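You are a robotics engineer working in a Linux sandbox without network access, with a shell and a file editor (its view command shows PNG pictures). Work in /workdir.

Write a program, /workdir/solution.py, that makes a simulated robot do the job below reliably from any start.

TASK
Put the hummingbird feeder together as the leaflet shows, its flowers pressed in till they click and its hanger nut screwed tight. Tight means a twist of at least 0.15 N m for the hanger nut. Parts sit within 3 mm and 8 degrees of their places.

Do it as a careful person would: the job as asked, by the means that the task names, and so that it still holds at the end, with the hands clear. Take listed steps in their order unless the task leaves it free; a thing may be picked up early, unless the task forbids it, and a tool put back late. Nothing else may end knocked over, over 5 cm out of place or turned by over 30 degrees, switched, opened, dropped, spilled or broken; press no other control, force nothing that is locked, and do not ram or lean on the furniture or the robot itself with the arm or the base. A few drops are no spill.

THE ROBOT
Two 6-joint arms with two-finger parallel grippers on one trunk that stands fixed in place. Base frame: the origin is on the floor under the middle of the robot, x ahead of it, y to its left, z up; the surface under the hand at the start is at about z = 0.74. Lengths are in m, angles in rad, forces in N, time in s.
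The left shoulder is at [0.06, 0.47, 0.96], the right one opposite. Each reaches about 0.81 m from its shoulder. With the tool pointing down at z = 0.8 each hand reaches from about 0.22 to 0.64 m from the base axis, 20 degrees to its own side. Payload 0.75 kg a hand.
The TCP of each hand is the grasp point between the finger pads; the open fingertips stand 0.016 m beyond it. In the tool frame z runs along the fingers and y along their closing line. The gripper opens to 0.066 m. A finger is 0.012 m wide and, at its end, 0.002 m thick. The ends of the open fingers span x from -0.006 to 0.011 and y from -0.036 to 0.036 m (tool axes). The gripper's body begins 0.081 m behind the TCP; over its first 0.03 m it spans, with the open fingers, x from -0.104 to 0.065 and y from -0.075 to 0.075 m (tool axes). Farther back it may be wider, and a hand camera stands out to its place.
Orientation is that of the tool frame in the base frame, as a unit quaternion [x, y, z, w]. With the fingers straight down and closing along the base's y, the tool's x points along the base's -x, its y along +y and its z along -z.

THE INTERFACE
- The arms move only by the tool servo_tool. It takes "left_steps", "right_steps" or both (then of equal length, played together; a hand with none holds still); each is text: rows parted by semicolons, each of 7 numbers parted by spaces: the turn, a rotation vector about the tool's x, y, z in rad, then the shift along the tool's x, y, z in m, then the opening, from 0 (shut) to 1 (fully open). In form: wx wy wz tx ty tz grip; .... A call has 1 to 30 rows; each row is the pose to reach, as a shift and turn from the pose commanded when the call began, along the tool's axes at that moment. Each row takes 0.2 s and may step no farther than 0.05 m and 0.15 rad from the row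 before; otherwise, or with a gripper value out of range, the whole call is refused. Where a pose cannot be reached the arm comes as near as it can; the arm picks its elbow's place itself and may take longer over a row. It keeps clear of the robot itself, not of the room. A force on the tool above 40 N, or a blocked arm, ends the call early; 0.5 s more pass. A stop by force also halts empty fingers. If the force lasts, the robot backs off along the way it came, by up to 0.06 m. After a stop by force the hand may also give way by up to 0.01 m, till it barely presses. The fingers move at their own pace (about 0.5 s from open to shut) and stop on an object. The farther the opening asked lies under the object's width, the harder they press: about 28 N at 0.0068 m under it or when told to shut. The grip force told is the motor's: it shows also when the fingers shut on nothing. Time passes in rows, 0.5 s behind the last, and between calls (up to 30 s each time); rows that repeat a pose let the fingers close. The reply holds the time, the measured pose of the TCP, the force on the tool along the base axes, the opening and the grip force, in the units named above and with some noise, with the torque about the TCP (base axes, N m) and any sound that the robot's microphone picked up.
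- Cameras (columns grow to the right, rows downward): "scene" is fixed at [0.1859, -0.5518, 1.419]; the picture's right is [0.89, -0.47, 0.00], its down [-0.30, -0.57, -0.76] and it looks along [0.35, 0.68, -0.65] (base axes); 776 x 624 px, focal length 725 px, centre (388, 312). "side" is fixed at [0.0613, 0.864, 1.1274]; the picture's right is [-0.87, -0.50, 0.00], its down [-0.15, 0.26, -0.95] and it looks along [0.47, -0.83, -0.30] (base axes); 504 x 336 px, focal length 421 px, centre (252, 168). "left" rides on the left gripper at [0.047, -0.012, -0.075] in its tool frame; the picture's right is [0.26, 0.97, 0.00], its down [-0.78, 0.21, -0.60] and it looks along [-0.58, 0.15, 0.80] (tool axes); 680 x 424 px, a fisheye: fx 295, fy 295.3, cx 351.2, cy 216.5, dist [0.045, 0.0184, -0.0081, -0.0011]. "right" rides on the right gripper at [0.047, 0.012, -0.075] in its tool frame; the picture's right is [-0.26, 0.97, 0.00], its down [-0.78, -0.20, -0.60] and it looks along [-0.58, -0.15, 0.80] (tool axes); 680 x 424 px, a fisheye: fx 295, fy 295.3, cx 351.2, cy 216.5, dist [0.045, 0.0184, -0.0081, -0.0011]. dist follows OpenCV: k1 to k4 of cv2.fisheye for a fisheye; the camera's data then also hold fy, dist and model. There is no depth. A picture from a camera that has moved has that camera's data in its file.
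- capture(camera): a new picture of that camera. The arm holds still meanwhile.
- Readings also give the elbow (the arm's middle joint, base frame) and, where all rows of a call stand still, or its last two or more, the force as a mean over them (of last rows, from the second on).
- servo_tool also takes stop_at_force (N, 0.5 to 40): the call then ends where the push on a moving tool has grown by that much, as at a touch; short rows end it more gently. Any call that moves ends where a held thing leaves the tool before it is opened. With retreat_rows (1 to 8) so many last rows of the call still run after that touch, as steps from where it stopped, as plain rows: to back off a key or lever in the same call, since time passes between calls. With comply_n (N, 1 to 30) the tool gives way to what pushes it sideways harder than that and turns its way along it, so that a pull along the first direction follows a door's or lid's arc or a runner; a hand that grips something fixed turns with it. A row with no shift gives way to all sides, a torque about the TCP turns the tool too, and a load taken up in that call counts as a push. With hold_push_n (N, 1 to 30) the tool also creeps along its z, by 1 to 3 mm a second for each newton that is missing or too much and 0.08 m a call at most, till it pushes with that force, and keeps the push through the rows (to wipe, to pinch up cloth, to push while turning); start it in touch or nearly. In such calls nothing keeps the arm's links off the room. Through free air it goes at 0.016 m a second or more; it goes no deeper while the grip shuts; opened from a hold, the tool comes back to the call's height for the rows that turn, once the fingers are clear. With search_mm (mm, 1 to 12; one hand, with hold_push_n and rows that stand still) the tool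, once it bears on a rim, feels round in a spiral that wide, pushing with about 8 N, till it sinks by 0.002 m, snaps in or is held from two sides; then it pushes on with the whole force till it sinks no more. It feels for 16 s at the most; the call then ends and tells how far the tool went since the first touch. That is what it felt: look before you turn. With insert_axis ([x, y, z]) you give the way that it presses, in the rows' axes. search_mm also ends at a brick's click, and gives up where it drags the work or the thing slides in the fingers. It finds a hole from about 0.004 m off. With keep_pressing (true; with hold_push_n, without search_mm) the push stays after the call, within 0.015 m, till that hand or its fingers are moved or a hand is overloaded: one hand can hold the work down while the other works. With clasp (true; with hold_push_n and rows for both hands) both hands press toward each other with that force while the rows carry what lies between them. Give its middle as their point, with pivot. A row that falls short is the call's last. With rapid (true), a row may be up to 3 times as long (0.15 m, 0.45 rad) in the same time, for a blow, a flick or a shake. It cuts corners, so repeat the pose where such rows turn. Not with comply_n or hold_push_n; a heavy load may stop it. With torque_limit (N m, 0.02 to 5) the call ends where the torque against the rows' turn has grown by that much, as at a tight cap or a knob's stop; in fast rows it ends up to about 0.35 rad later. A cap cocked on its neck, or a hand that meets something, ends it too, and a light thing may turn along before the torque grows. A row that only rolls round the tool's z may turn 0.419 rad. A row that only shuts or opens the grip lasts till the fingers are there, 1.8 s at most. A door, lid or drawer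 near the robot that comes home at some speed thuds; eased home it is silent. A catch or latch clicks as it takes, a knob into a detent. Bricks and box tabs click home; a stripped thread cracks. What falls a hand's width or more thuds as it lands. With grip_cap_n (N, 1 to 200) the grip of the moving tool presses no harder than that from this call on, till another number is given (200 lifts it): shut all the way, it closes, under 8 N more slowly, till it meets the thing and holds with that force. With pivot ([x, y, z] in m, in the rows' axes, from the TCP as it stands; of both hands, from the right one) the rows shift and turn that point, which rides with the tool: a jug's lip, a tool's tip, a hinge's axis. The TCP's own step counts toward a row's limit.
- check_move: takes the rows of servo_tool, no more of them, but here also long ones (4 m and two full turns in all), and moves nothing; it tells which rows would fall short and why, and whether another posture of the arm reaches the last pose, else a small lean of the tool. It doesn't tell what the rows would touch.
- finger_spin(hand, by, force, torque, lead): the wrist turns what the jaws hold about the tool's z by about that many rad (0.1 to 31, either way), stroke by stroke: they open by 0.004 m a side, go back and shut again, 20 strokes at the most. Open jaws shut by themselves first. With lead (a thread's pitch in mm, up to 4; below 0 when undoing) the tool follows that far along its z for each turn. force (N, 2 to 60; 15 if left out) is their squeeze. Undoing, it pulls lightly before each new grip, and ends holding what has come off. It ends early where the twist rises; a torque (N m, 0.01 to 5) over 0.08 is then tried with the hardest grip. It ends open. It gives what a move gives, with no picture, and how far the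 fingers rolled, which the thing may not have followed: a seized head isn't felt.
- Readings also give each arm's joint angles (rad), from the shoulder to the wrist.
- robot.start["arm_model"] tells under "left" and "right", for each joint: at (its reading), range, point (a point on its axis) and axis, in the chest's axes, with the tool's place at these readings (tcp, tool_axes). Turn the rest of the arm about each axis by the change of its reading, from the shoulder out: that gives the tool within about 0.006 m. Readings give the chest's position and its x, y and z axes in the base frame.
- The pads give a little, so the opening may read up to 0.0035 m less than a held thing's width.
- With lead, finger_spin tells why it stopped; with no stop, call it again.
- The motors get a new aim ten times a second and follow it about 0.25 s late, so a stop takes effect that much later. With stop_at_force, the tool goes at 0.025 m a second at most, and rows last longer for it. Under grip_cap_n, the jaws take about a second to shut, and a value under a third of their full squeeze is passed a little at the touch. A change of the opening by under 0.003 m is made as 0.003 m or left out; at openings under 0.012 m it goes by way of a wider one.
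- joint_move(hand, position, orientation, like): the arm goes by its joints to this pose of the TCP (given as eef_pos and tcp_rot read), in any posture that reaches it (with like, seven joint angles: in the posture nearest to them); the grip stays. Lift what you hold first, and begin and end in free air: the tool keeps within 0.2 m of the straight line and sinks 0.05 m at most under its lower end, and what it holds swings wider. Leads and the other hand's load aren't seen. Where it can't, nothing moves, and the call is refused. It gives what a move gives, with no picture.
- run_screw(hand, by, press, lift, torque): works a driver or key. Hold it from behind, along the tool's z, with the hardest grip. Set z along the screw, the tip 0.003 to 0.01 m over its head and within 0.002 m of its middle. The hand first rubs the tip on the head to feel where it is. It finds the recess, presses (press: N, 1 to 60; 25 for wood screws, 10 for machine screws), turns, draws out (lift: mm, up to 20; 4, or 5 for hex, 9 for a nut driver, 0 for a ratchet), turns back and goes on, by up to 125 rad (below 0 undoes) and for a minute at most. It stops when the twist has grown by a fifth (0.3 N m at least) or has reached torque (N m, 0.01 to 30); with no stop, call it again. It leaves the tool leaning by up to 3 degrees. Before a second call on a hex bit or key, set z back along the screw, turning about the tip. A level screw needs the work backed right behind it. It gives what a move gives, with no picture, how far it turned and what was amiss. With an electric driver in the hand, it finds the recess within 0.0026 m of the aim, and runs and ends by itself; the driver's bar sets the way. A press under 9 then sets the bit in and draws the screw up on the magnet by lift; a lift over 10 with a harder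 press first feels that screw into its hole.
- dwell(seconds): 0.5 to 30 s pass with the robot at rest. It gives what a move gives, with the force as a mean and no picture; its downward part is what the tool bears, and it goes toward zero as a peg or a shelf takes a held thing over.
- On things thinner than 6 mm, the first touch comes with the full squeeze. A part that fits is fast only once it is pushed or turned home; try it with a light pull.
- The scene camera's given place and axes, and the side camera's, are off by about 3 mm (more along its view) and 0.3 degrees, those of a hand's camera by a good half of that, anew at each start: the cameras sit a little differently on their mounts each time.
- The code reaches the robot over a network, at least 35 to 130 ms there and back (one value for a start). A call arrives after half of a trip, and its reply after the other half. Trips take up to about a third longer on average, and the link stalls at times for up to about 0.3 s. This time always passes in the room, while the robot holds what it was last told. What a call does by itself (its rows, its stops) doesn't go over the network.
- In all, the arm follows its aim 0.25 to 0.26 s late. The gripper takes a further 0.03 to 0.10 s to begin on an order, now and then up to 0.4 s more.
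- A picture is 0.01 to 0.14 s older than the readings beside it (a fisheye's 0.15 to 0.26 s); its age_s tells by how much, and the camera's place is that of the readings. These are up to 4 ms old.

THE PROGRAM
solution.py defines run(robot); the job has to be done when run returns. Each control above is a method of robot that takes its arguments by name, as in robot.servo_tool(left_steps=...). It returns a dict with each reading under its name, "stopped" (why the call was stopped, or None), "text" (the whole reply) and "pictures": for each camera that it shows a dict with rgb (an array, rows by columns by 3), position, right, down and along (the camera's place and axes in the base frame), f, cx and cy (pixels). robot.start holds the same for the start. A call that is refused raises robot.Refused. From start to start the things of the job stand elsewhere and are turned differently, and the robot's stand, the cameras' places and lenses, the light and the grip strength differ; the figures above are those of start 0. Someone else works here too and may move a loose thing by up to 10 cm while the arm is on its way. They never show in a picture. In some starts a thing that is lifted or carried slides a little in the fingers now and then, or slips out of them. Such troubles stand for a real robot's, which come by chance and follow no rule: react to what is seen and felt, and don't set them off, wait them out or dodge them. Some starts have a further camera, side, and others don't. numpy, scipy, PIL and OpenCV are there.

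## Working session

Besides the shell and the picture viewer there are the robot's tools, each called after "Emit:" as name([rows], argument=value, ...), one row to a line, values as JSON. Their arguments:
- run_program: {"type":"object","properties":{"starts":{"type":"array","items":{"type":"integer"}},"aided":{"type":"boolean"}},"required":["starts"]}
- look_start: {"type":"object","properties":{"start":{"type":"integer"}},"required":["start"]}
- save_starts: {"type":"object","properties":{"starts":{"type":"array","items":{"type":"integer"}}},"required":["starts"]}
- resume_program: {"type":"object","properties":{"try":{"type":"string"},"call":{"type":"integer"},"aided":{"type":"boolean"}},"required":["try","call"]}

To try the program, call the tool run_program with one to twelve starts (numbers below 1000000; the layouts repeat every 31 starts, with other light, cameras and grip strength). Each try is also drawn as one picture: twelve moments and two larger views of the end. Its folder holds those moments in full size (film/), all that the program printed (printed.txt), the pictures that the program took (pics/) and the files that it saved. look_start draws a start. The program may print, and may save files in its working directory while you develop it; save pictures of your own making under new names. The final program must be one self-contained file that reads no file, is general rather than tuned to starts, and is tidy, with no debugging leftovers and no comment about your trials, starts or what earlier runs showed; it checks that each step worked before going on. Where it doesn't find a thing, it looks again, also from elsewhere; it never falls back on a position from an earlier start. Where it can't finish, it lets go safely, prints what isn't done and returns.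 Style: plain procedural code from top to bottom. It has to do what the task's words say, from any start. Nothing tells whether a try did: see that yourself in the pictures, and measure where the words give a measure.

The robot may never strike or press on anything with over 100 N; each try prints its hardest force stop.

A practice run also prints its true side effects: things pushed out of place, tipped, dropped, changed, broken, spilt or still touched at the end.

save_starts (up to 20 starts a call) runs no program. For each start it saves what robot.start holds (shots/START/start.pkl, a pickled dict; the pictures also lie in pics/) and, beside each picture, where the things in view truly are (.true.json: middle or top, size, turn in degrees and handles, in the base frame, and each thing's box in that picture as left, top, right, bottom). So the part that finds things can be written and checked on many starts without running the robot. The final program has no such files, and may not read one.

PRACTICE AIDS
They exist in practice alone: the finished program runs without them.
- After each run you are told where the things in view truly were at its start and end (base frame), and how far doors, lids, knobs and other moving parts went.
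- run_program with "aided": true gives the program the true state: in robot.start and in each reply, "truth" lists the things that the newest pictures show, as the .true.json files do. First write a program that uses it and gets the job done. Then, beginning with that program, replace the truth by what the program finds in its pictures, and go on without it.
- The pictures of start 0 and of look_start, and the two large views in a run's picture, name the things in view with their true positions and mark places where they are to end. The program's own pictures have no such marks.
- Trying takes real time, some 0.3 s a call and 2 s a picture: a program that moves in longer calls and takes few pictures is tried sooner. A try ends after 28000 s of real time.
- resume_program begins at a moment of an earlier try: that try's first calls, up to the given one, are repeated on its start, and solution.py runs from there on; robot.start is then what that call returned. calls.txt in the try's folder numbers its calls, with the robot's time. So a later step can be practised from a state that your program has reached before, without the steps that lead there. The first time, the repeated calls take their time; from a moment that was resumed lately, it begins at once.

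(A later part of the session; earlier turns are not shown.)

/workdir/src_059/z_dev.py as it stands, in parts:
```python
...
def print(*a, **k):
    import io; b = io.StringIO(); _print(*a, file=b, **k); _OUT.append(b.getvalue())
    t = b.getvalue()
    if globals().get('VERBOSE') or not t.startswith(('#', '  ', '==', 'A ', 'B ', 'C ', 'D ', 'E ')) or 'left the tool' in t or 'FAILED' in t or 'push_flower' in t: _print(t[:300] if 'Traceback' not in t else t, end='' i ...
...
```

```bash
cd /workdir && head -c 900 runs/059_start144/calls.txt; echo; for s in 142 143 144 145 146 147 148 149 150 151 154 155; do echo "== $s snaps $(grep -c snap runs/059_start$s/calls.txt) thud $(grep -c thud runs/059_start$s/calls.txt) left $(grep -c 'left the' runs/059_start$s/calls.txt) torque $(grep -c 'torque grew' runs/059_start$s/calls.txt) stopped $(grep -c 'stopped' runs/059_start$s/calls.txt)"; done; ls runs/059_start144 runs/059_start144/pics | head -20
```

```text
1 2.2 s servo_tool
2 2.8 s capture
3 4.7 s servo_tool
4 5.2 s capture
5 5.4 s capture
6 8.3 s servo_tool
7 10.3 s servo_tool
8 10.9 s capture
9 11.8 s servo_tool
10 13.2 s servo_tool
11 13.8 s capture
12 17.6 s servo_tool
13 21.0 s servo_tool
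14 21.6 s capture
15 23.2 s servo_tool
16 23.8 s capture
17 25.5 s servo_tool
18 26.1 s capture
19 27.4 s servo_tool
20 28.4 s servo_tool
21 29.4 s servo_tool
22 30.4 s servo_tool
23 31.4 s servo_tool
24 32.4 s servo_tool
25 33.0 s capture
26 34.2 s servo_tool
27 35.2 s servo_tool
28 36.2 s servo_tool
29 37.2 s servo_tool
30 38.2 s servo_tool
31 39.8 s servo_tool
32 41.0 s servo_tool
33 41.6 s capture
34 42.7 s servo_tool
35 44.5 s servo_tool
36 45.5 s servo_tool
37 46.7 s servo_tool
38 47.6 s servo_tool
39 50.2 s servo_tool
40 52.8 s servo_tool
41 54.6 s servo_tool
42 55.4 s servo_tool
43 57.0 s servo_tool
44 58.5 s servo_tool
45 59.5 s servo_tool

== 142 snaps 0 thud 0 left 0 torque 0 stopped 0
== 143 snaps 0 thud 0 left 0 torque 0 stopped 0
== 144 snaps 0 thud 0 left 0 torque 0 stopped 0
== 145 snaps 0 thud 0 left 0 torque 0 stopped 0
== 146 snaps 0 thud 0 left 0 torque 0 stopped 0
== 147 snaps 0 thud 0 left 0 torque 0 stopped 0
== 148 snaps 0 thud 0 left 0 torque 0 stopped 0
== 149 snaps 0 thud 0 left 0 torque 0 stopped 0
== 150 snaps 0 thud 0 left 0 torque 0 stopped 0
== 151 snaps 0 thud 0 left 0 torque 0 stopped 0
== 154 snaps 0 thud 0 left 0 torque 0 stopped 0
== 155 snaps 0 thud 0 left 0 torque 0 stopped 0
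runs/059_start144:
calls.txt
film
film.png
pics
printed.txt
solution.py

runs/059_start144/pics:
000_left.json
000_left.png
000_right.json
000_right.png
000_scene.json
000_scene.png
000_side.json
000_side.png
002_left.json
002_left.png
004_right.json
```

View /workdir/runs/059_start144/film.png

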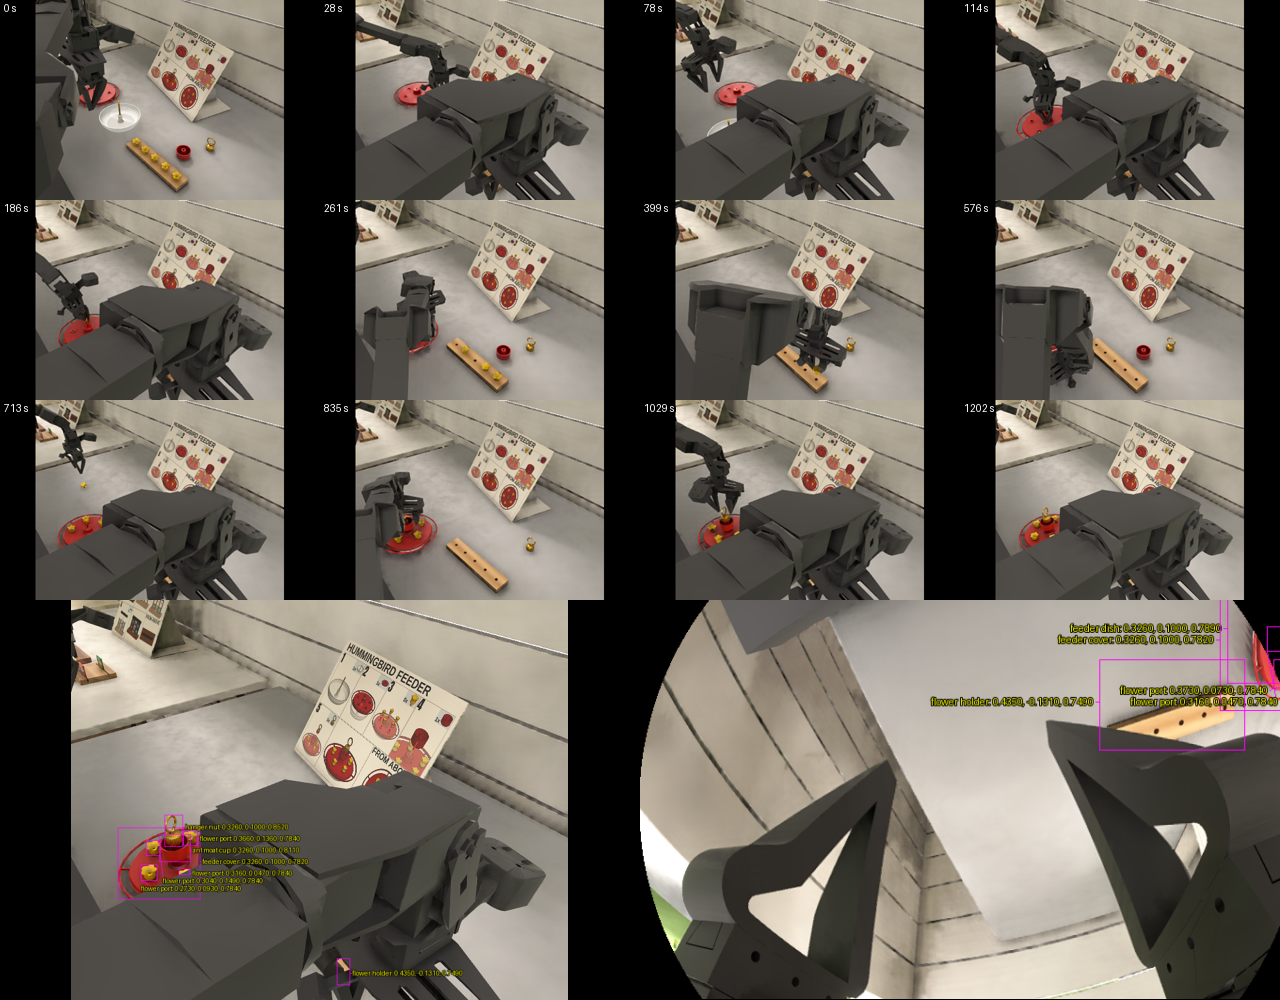

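```bash
cd /workdir && grep capture runs/059_start144/calls.txt | awk '$2>70 && $2<780 {printf "%s@%s ", $1, $2}'; echo; cat tools/mont.py
```

```text
55@71.1 57@75.2 59@78.1 61@81.8 63@83.9 65@86.2 69@90.2 72@93.5 76@102.1 78@106.1 94@131.2 97@139.5 100@148.7 102@151.3 104@153.4 109@158.3 112@161.6 115@168.0 117@170.2 131@192.6 134@201.4 136@205.2 138@207.2 143@212.2 146@215.5 149@221.7 151@225.4 169@247.0 192@279.6 194@282.2 196@284.4 202@290.3 205@293.5 208@300.0 210@303.5 223@327.5 225@329.9 227@332.2 229@334.3 235@340.3 242@347.7 245@354.2 247@358.9 263@384.7 265@387.3 267@389.4 274@396.2 277@399.5 283@410.7 286@419.1 289@424.5 291@427.4 295@435.2 297@459.5 300@490.9 303@502.6 305@510.5 308@516.6 311@527.7 314@533.0 317@541.3 319@546.9 321@549.0 327@554.9 344@582.4 348@607.6 350@615.3 352@617.6 357@622.4 374@655.3 376@661.3 378@669.5 380@671.7 384@675.8 401@706.6 403@714.0 405@720.4 407@722.6 412@727.7 419@740.8 421@744.2 444@775.3 
# mont.py run out cols scale from to : montage of the run's pictures
import sys,glob,os,cv2,numpy as np
run=glob.glob('/workdir/runs/%s*'%sys.argv[1])[0]; out,cols,sc,a,b=sys.argv[2],int(sys.argv[3]),float(sys.argv[4]),int(sys.argv[5]),int(sys.argv[6])
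ims=[]
for f in sorted(glob.glob(run+'/pics/*.png')):
    n=os.path.basename(f)
    if a<=int(n[:3])<=b and ('left' in n or 'right' in n):
        im=cv2.resize(cv2.imread(f),None,fx=sc,fy=sc,interpolation=cv2.INTER_AREA); cv2.putText(im,n[:-4],(3,14),0,0.45,(255,0,255),1); ims.append(im)
while len(ims)%cols: ims.append(np.zeros_like(ims[0]))
cv2.imwrite(out,np.vstack([np.hstack(ims[i:i+cols]) for i in range(0,len(ims),cols)]))
```

```bash
cd /workdir && timeout 60 python3 tools/mont.py 059_start144 view/m.png 4 0.47 192 300 </dev/null; sed -n 150,195p runs/059_start144/calls.txt | awk '{printf "%s@%s ", $1,$2}'
```

```text
150@223.3 151@225.4 152@226.8 153@227.8 154@228.8 155@229.8 156@230.8 157@231.8 158@233.0 159@234.0 160@235.0 161@236.0 162@237.0 163@237.9 164@240.5 165@242.3 166@243.1 167@244.1 168@244.9 169@247.0 170@248.4 171@249.4 172@250.3 173@251.3 174@252.3 175@253.3 176@254.6 177@255.6 178@256.6 179@257.6 180@258.6 181@259.6 182@260.6 183@263.2 184@265.8 185@268.0 186@269.8 187@270.6 188@271.9 189@273.5 190@274.9 191@277.5 192@279.6 193@281.6 194@282.2 195@283.9 
```

View /workdir/view/m.png

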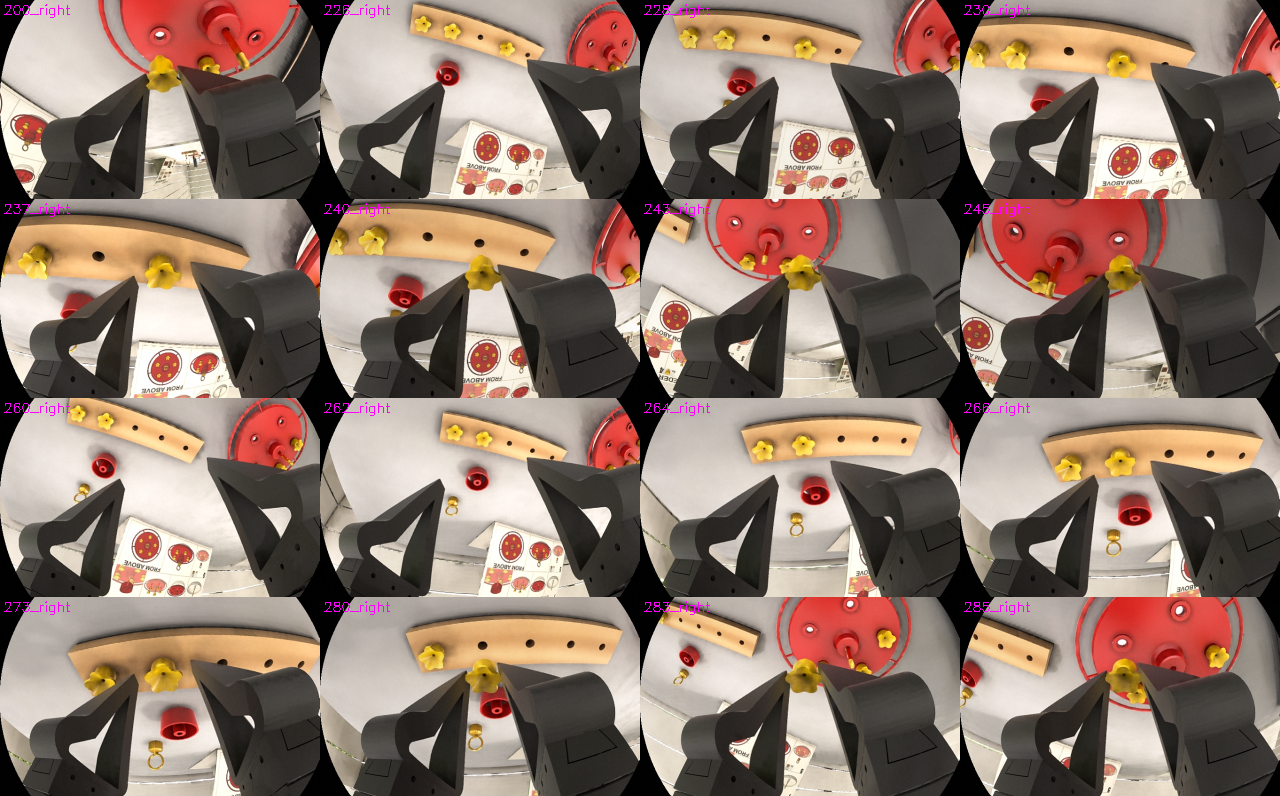

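```bash
cd /workdir && timeout 60 python3 tools/mont.py 059_start144 view/m.png 4 0.47 286 400 </dev/null; ls runs/059_start144/pics/*.png | xargs -n1 basename | awk -F_ '$1>285 && $1<560 {printf "%s ", $0}'; cat runs/059_start144/pics/285_right.json
```

```text
303_right.png 305_right.png 307_right.png 314_right.png 318_right.png 324_left.png 327_right.png 331_right.png 333_right.png 337_left.png 340_left.png 344_right.png 347_left.png 349_left.png 353_right.png 356_left.png 359_right.png 362_right.png 365_right.png 367_right.png 373_right.png 391_right.png 396_left.png 398_left.png 400_left.png 405_left.png 423_left.png 425_left.png 427_left.png 429_left.png 434_left.png 451_left.png 454_left.png 456_left.png 458_left.png 463_left.png 470_left.png 472_left.png 496_left.png 499_right.png 501_right.png 503_right.png 509_right.png 512_right.png 515_right.png 517_right.png 543_right.png 545_right.png 547_right.png 552_right.png {"position": [0.2893, 0.0107, 0.9055], "right": [-0.6428, 0.7655, 0.0291], "down": [0.512, 0.401, 0.7597], "along": [0.5698, 0.5032, -0.6496], "f": 295.0, "cx": 351.2, "cy": 216.5, "fy": 295.3, "dist": [0.045, 0.0184, -0.0081, -0.0011], "model": "fisheye", "age_s": 0.179}
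```

View /workdir/view/m.png

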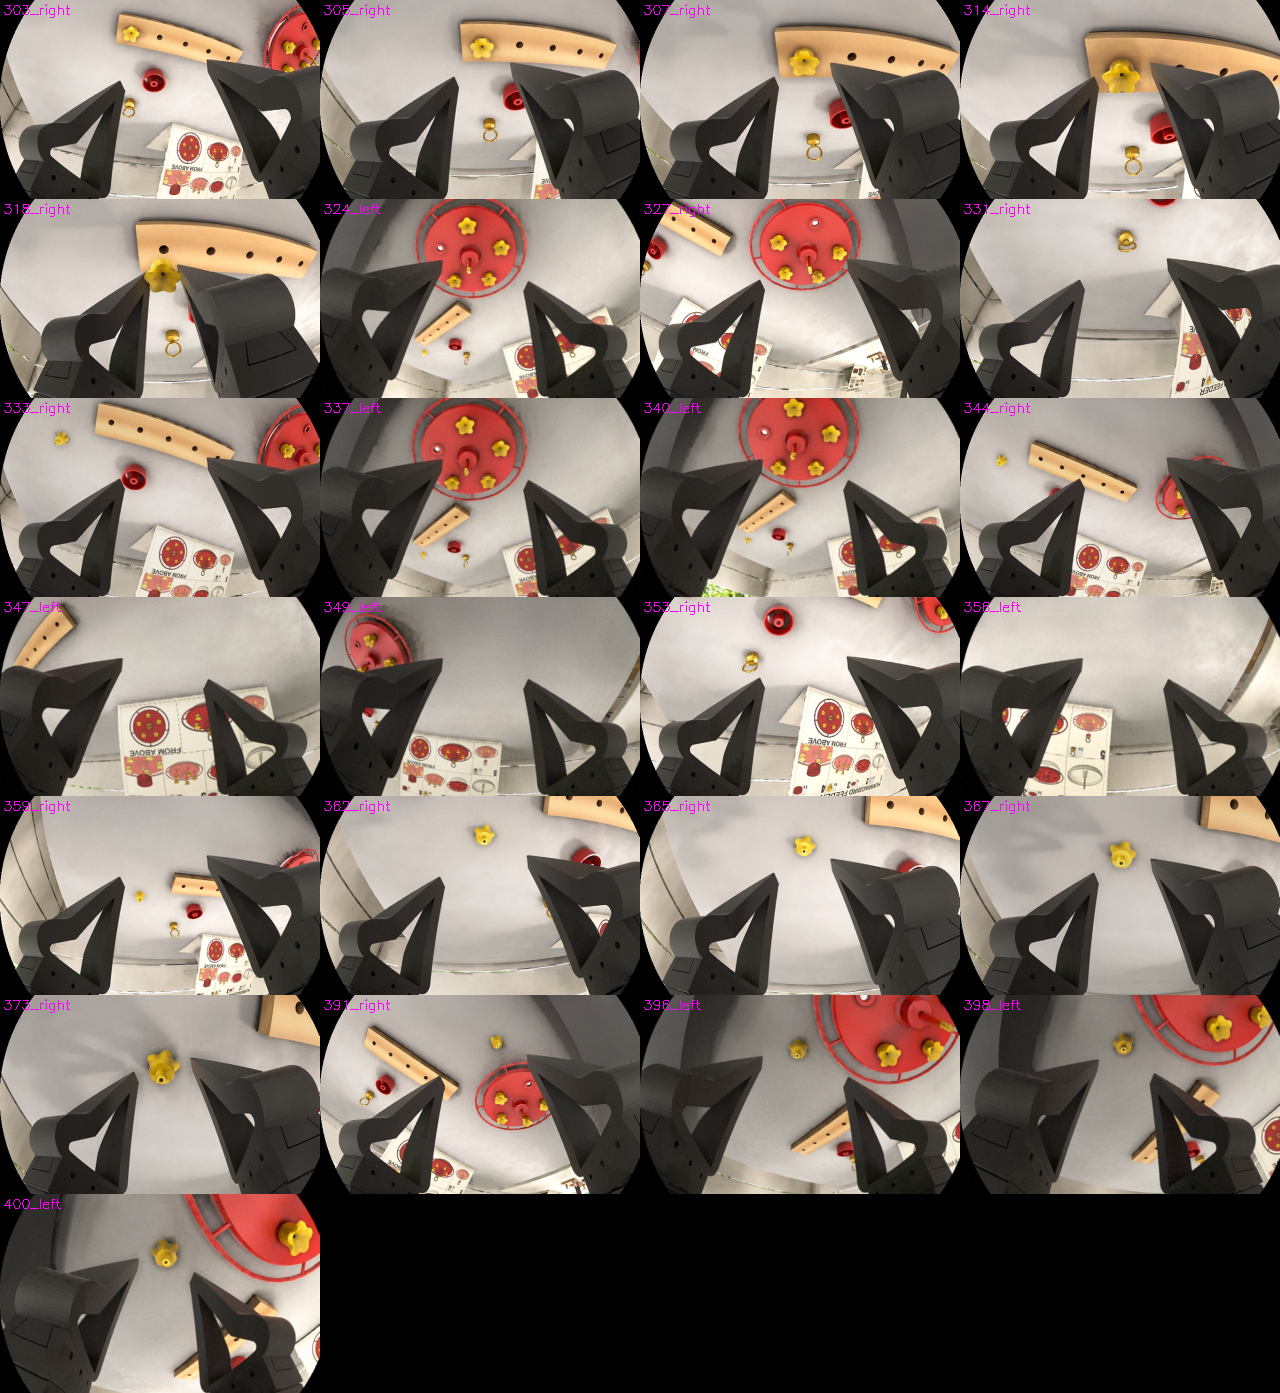

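```bash
cd /workdir
cat > tools/ends.py <<'EOF'
# ends.py prefix : capture sequence of each run, and a sheet of the last hand pictures of the nut
import sys,glob,os,itertools,cv2,numpy as np
ims=[]
for run in sorted(glob.glob('/workdir/runs/%s*'%sys.argv[1])):
    fs=[f for f in sorted(glob.glob(run+'/pics/*.png')) if not os.path.basename(f).startswith('000_')]
    cams=[os.path.basename(f)[4] for f in fs]
    print(run[-3:],len(fs),' '.join('%s%d'%(k,len(list(g))) for k,g in itertools.groupby(cams)))
    im=cv2.imread(run+'/film.png')[600:,70:570]; im=cv2.resize(im,None,fx=.8,fy=.8,interpolation=cv2.INTER_AREA)
    im=cv2.resize(cv2.imread(sorted(glob.glob(run+'/film/*.png'))[-1]),(400,320),interpolation=cv2.INTER_AREA)
    cv2.putText(im,run[-3:],(3,16),0,.6,(255,0,255),2); ims.append(im)
while len(ims)%4: ims.append(ims[0]*0)
cv2.imwrite('/workdir/view/m.png',np.vstack([np.hstack(ims[i:i+4]) for i in range(0,len(ims),4)]))
EOF
timeout 60 python3 tools/ends.py 059 </dev/null; timeout 60 python3 - <<'EOF'
import glob,os,itertools
for run in sorted(glob.glob('/workdir/runs/058*')):
    fs=[f for f in sorted(glob.glob(run+'/pics/*.png')) if not os.path.basename(f).startswith('000_')]
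    cams=[os.path.basename(f)[4] for f in fs]
    print(run[-3:],len(fs),' '.join('%s%d'%(k,len(list(g))) for k,g in itertools.groupby(cams)))
EOF
```

```text
142 99 l1 r1 s1 r1 l12 r1 l2 r1 l15 r22 l1 r14 l27
143 96 l1 r1 s1 r1 l12 r1 l2 r37 l1 r14 l25
144 136 l1 r1 s1 r2 l16 r1 l2 r1 l8 r28 l1 r3 l2 r1 l2 r1 l1 r6 l17 r14 l27
145 97 l1 r1 s1 r1 l12 r1 l2 r78
146 104 l1 r1 s1 r3 l6 r1 l6 r1 l2 r46 l1 r35
147 102 l1 r1 s1 r2 l16 r1 l2 r1 l14 r21 l1 r14 l27
148 100 l1 r1 s1 r1 l12 r1 l2 r1 l8 r32 l1 r14 l25
149 97 l1 r1 s1 r1 l12 r1 l2 r1 l14 r21 l1 r14 l27
150 97 l1 r1 s1 r1 l12 r1 l2 r37 l1 r15 l25
151 101 l1 r1 s1 r1 l12 r1 l2 r36 l1 r20 l25
154 97 l1 r1 s1 r1 l12 r1 l2 r37 l1 r15 l25
155 98 l1 r1 s1 r2 l5 r1 l6 r1 l2 r78
136 99 l1 r1 s1 r3 l13 r1 l2 r36 l1 r15 l25
137 98 l1 r1 s1 r1 l1 r1 l12 r1 l2 r36 l1 r15 l25
138 97 l1 r1 s1 r1 l12 r1 l2 r36 l1 r14 l27
139 99 l1 r1 s1 r2 l12 r1 l3 r38 l1 r14 l25
140 100 l1 r1 s1 r3 l5 r1 l6 r1 l2 r36 l1 r15 l27
141 95 l1 r1 s1 r1 l12 r1 l2 r36 l1 r14 l25
```

View /workdir/view/m.png

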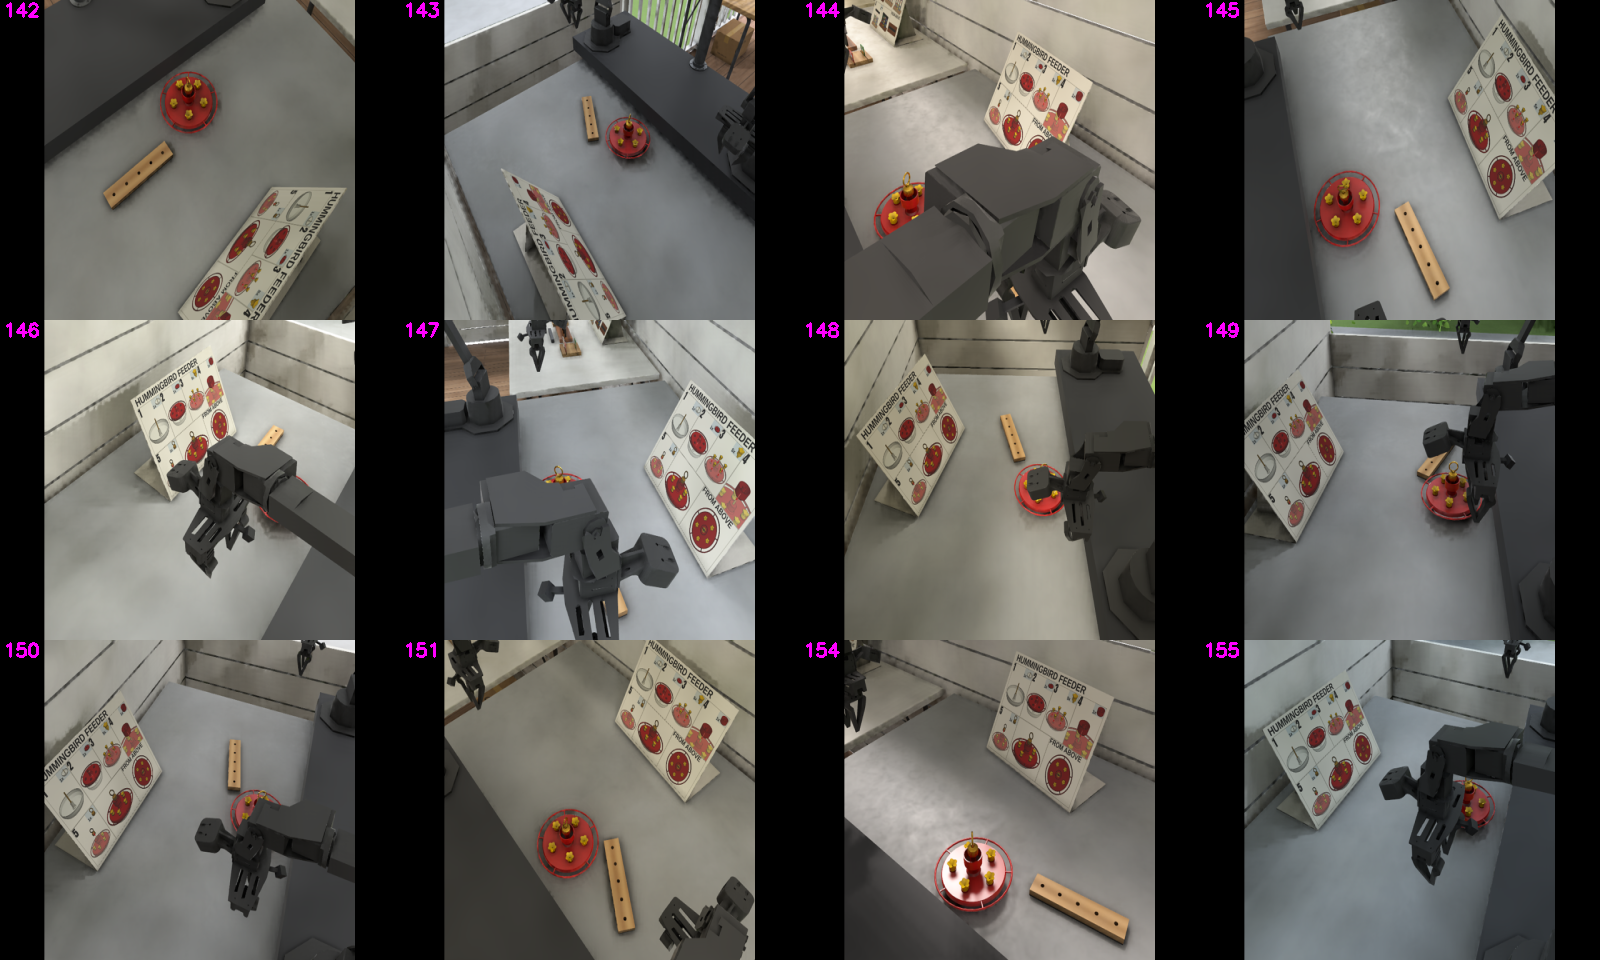

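```bash
cd /workdir && cat > tools/mont2.py <<'EOF'
# mont2.py out cols scale run:from:to ... : pictures by their index in the run
import sys,glob,os,cv2,numpy as np
out,cols,sc=sys.argv[1],int(sys.argv[2]),float(sys.argv[3]); ims=[]
for spec in sys.argv[4:]:
    r,a,b=spec.split(':'); run=glob.glob('/workdir/runs/%s*'%r)[0]
    fs=[f for f in sorted(glob.glob(run+'/pics/*.png')) if not os.path.basename(f).startswith('000_')]
    for i,f in list(enumerate(fs))[int(a):int(b)]:
        if 'scene' in f: continue
        im=cv2.resize(cv2.imread(f),None,fx=sc,fy=sc,interpolation=cv2.INTER_AREA); cv2.putText(im,'%s #%d %s'%(run[-3:],i,os.path.basename(f)[:-4]),(3,12),0,0.4,(255,0,255),1); ims.append(im)
while len(ims)%cols: ims.append(np.zeros_like(ims[0]))
cv2.imwrite(out,np.vstack([np.hstack(ims[i:i+cols]) for i in range(0,len(ims),cols)]))
EOF
timeout 60 python3 tools/mont2.py view/m.png 6 0.36 059_start151:56:76 059_start147:5:21 </dev/null; timeout 60 python3 tools/mont2.py view/m2.png 7 0.32 059_start146:22:68 </dev/null
```

```text
(no output)
```

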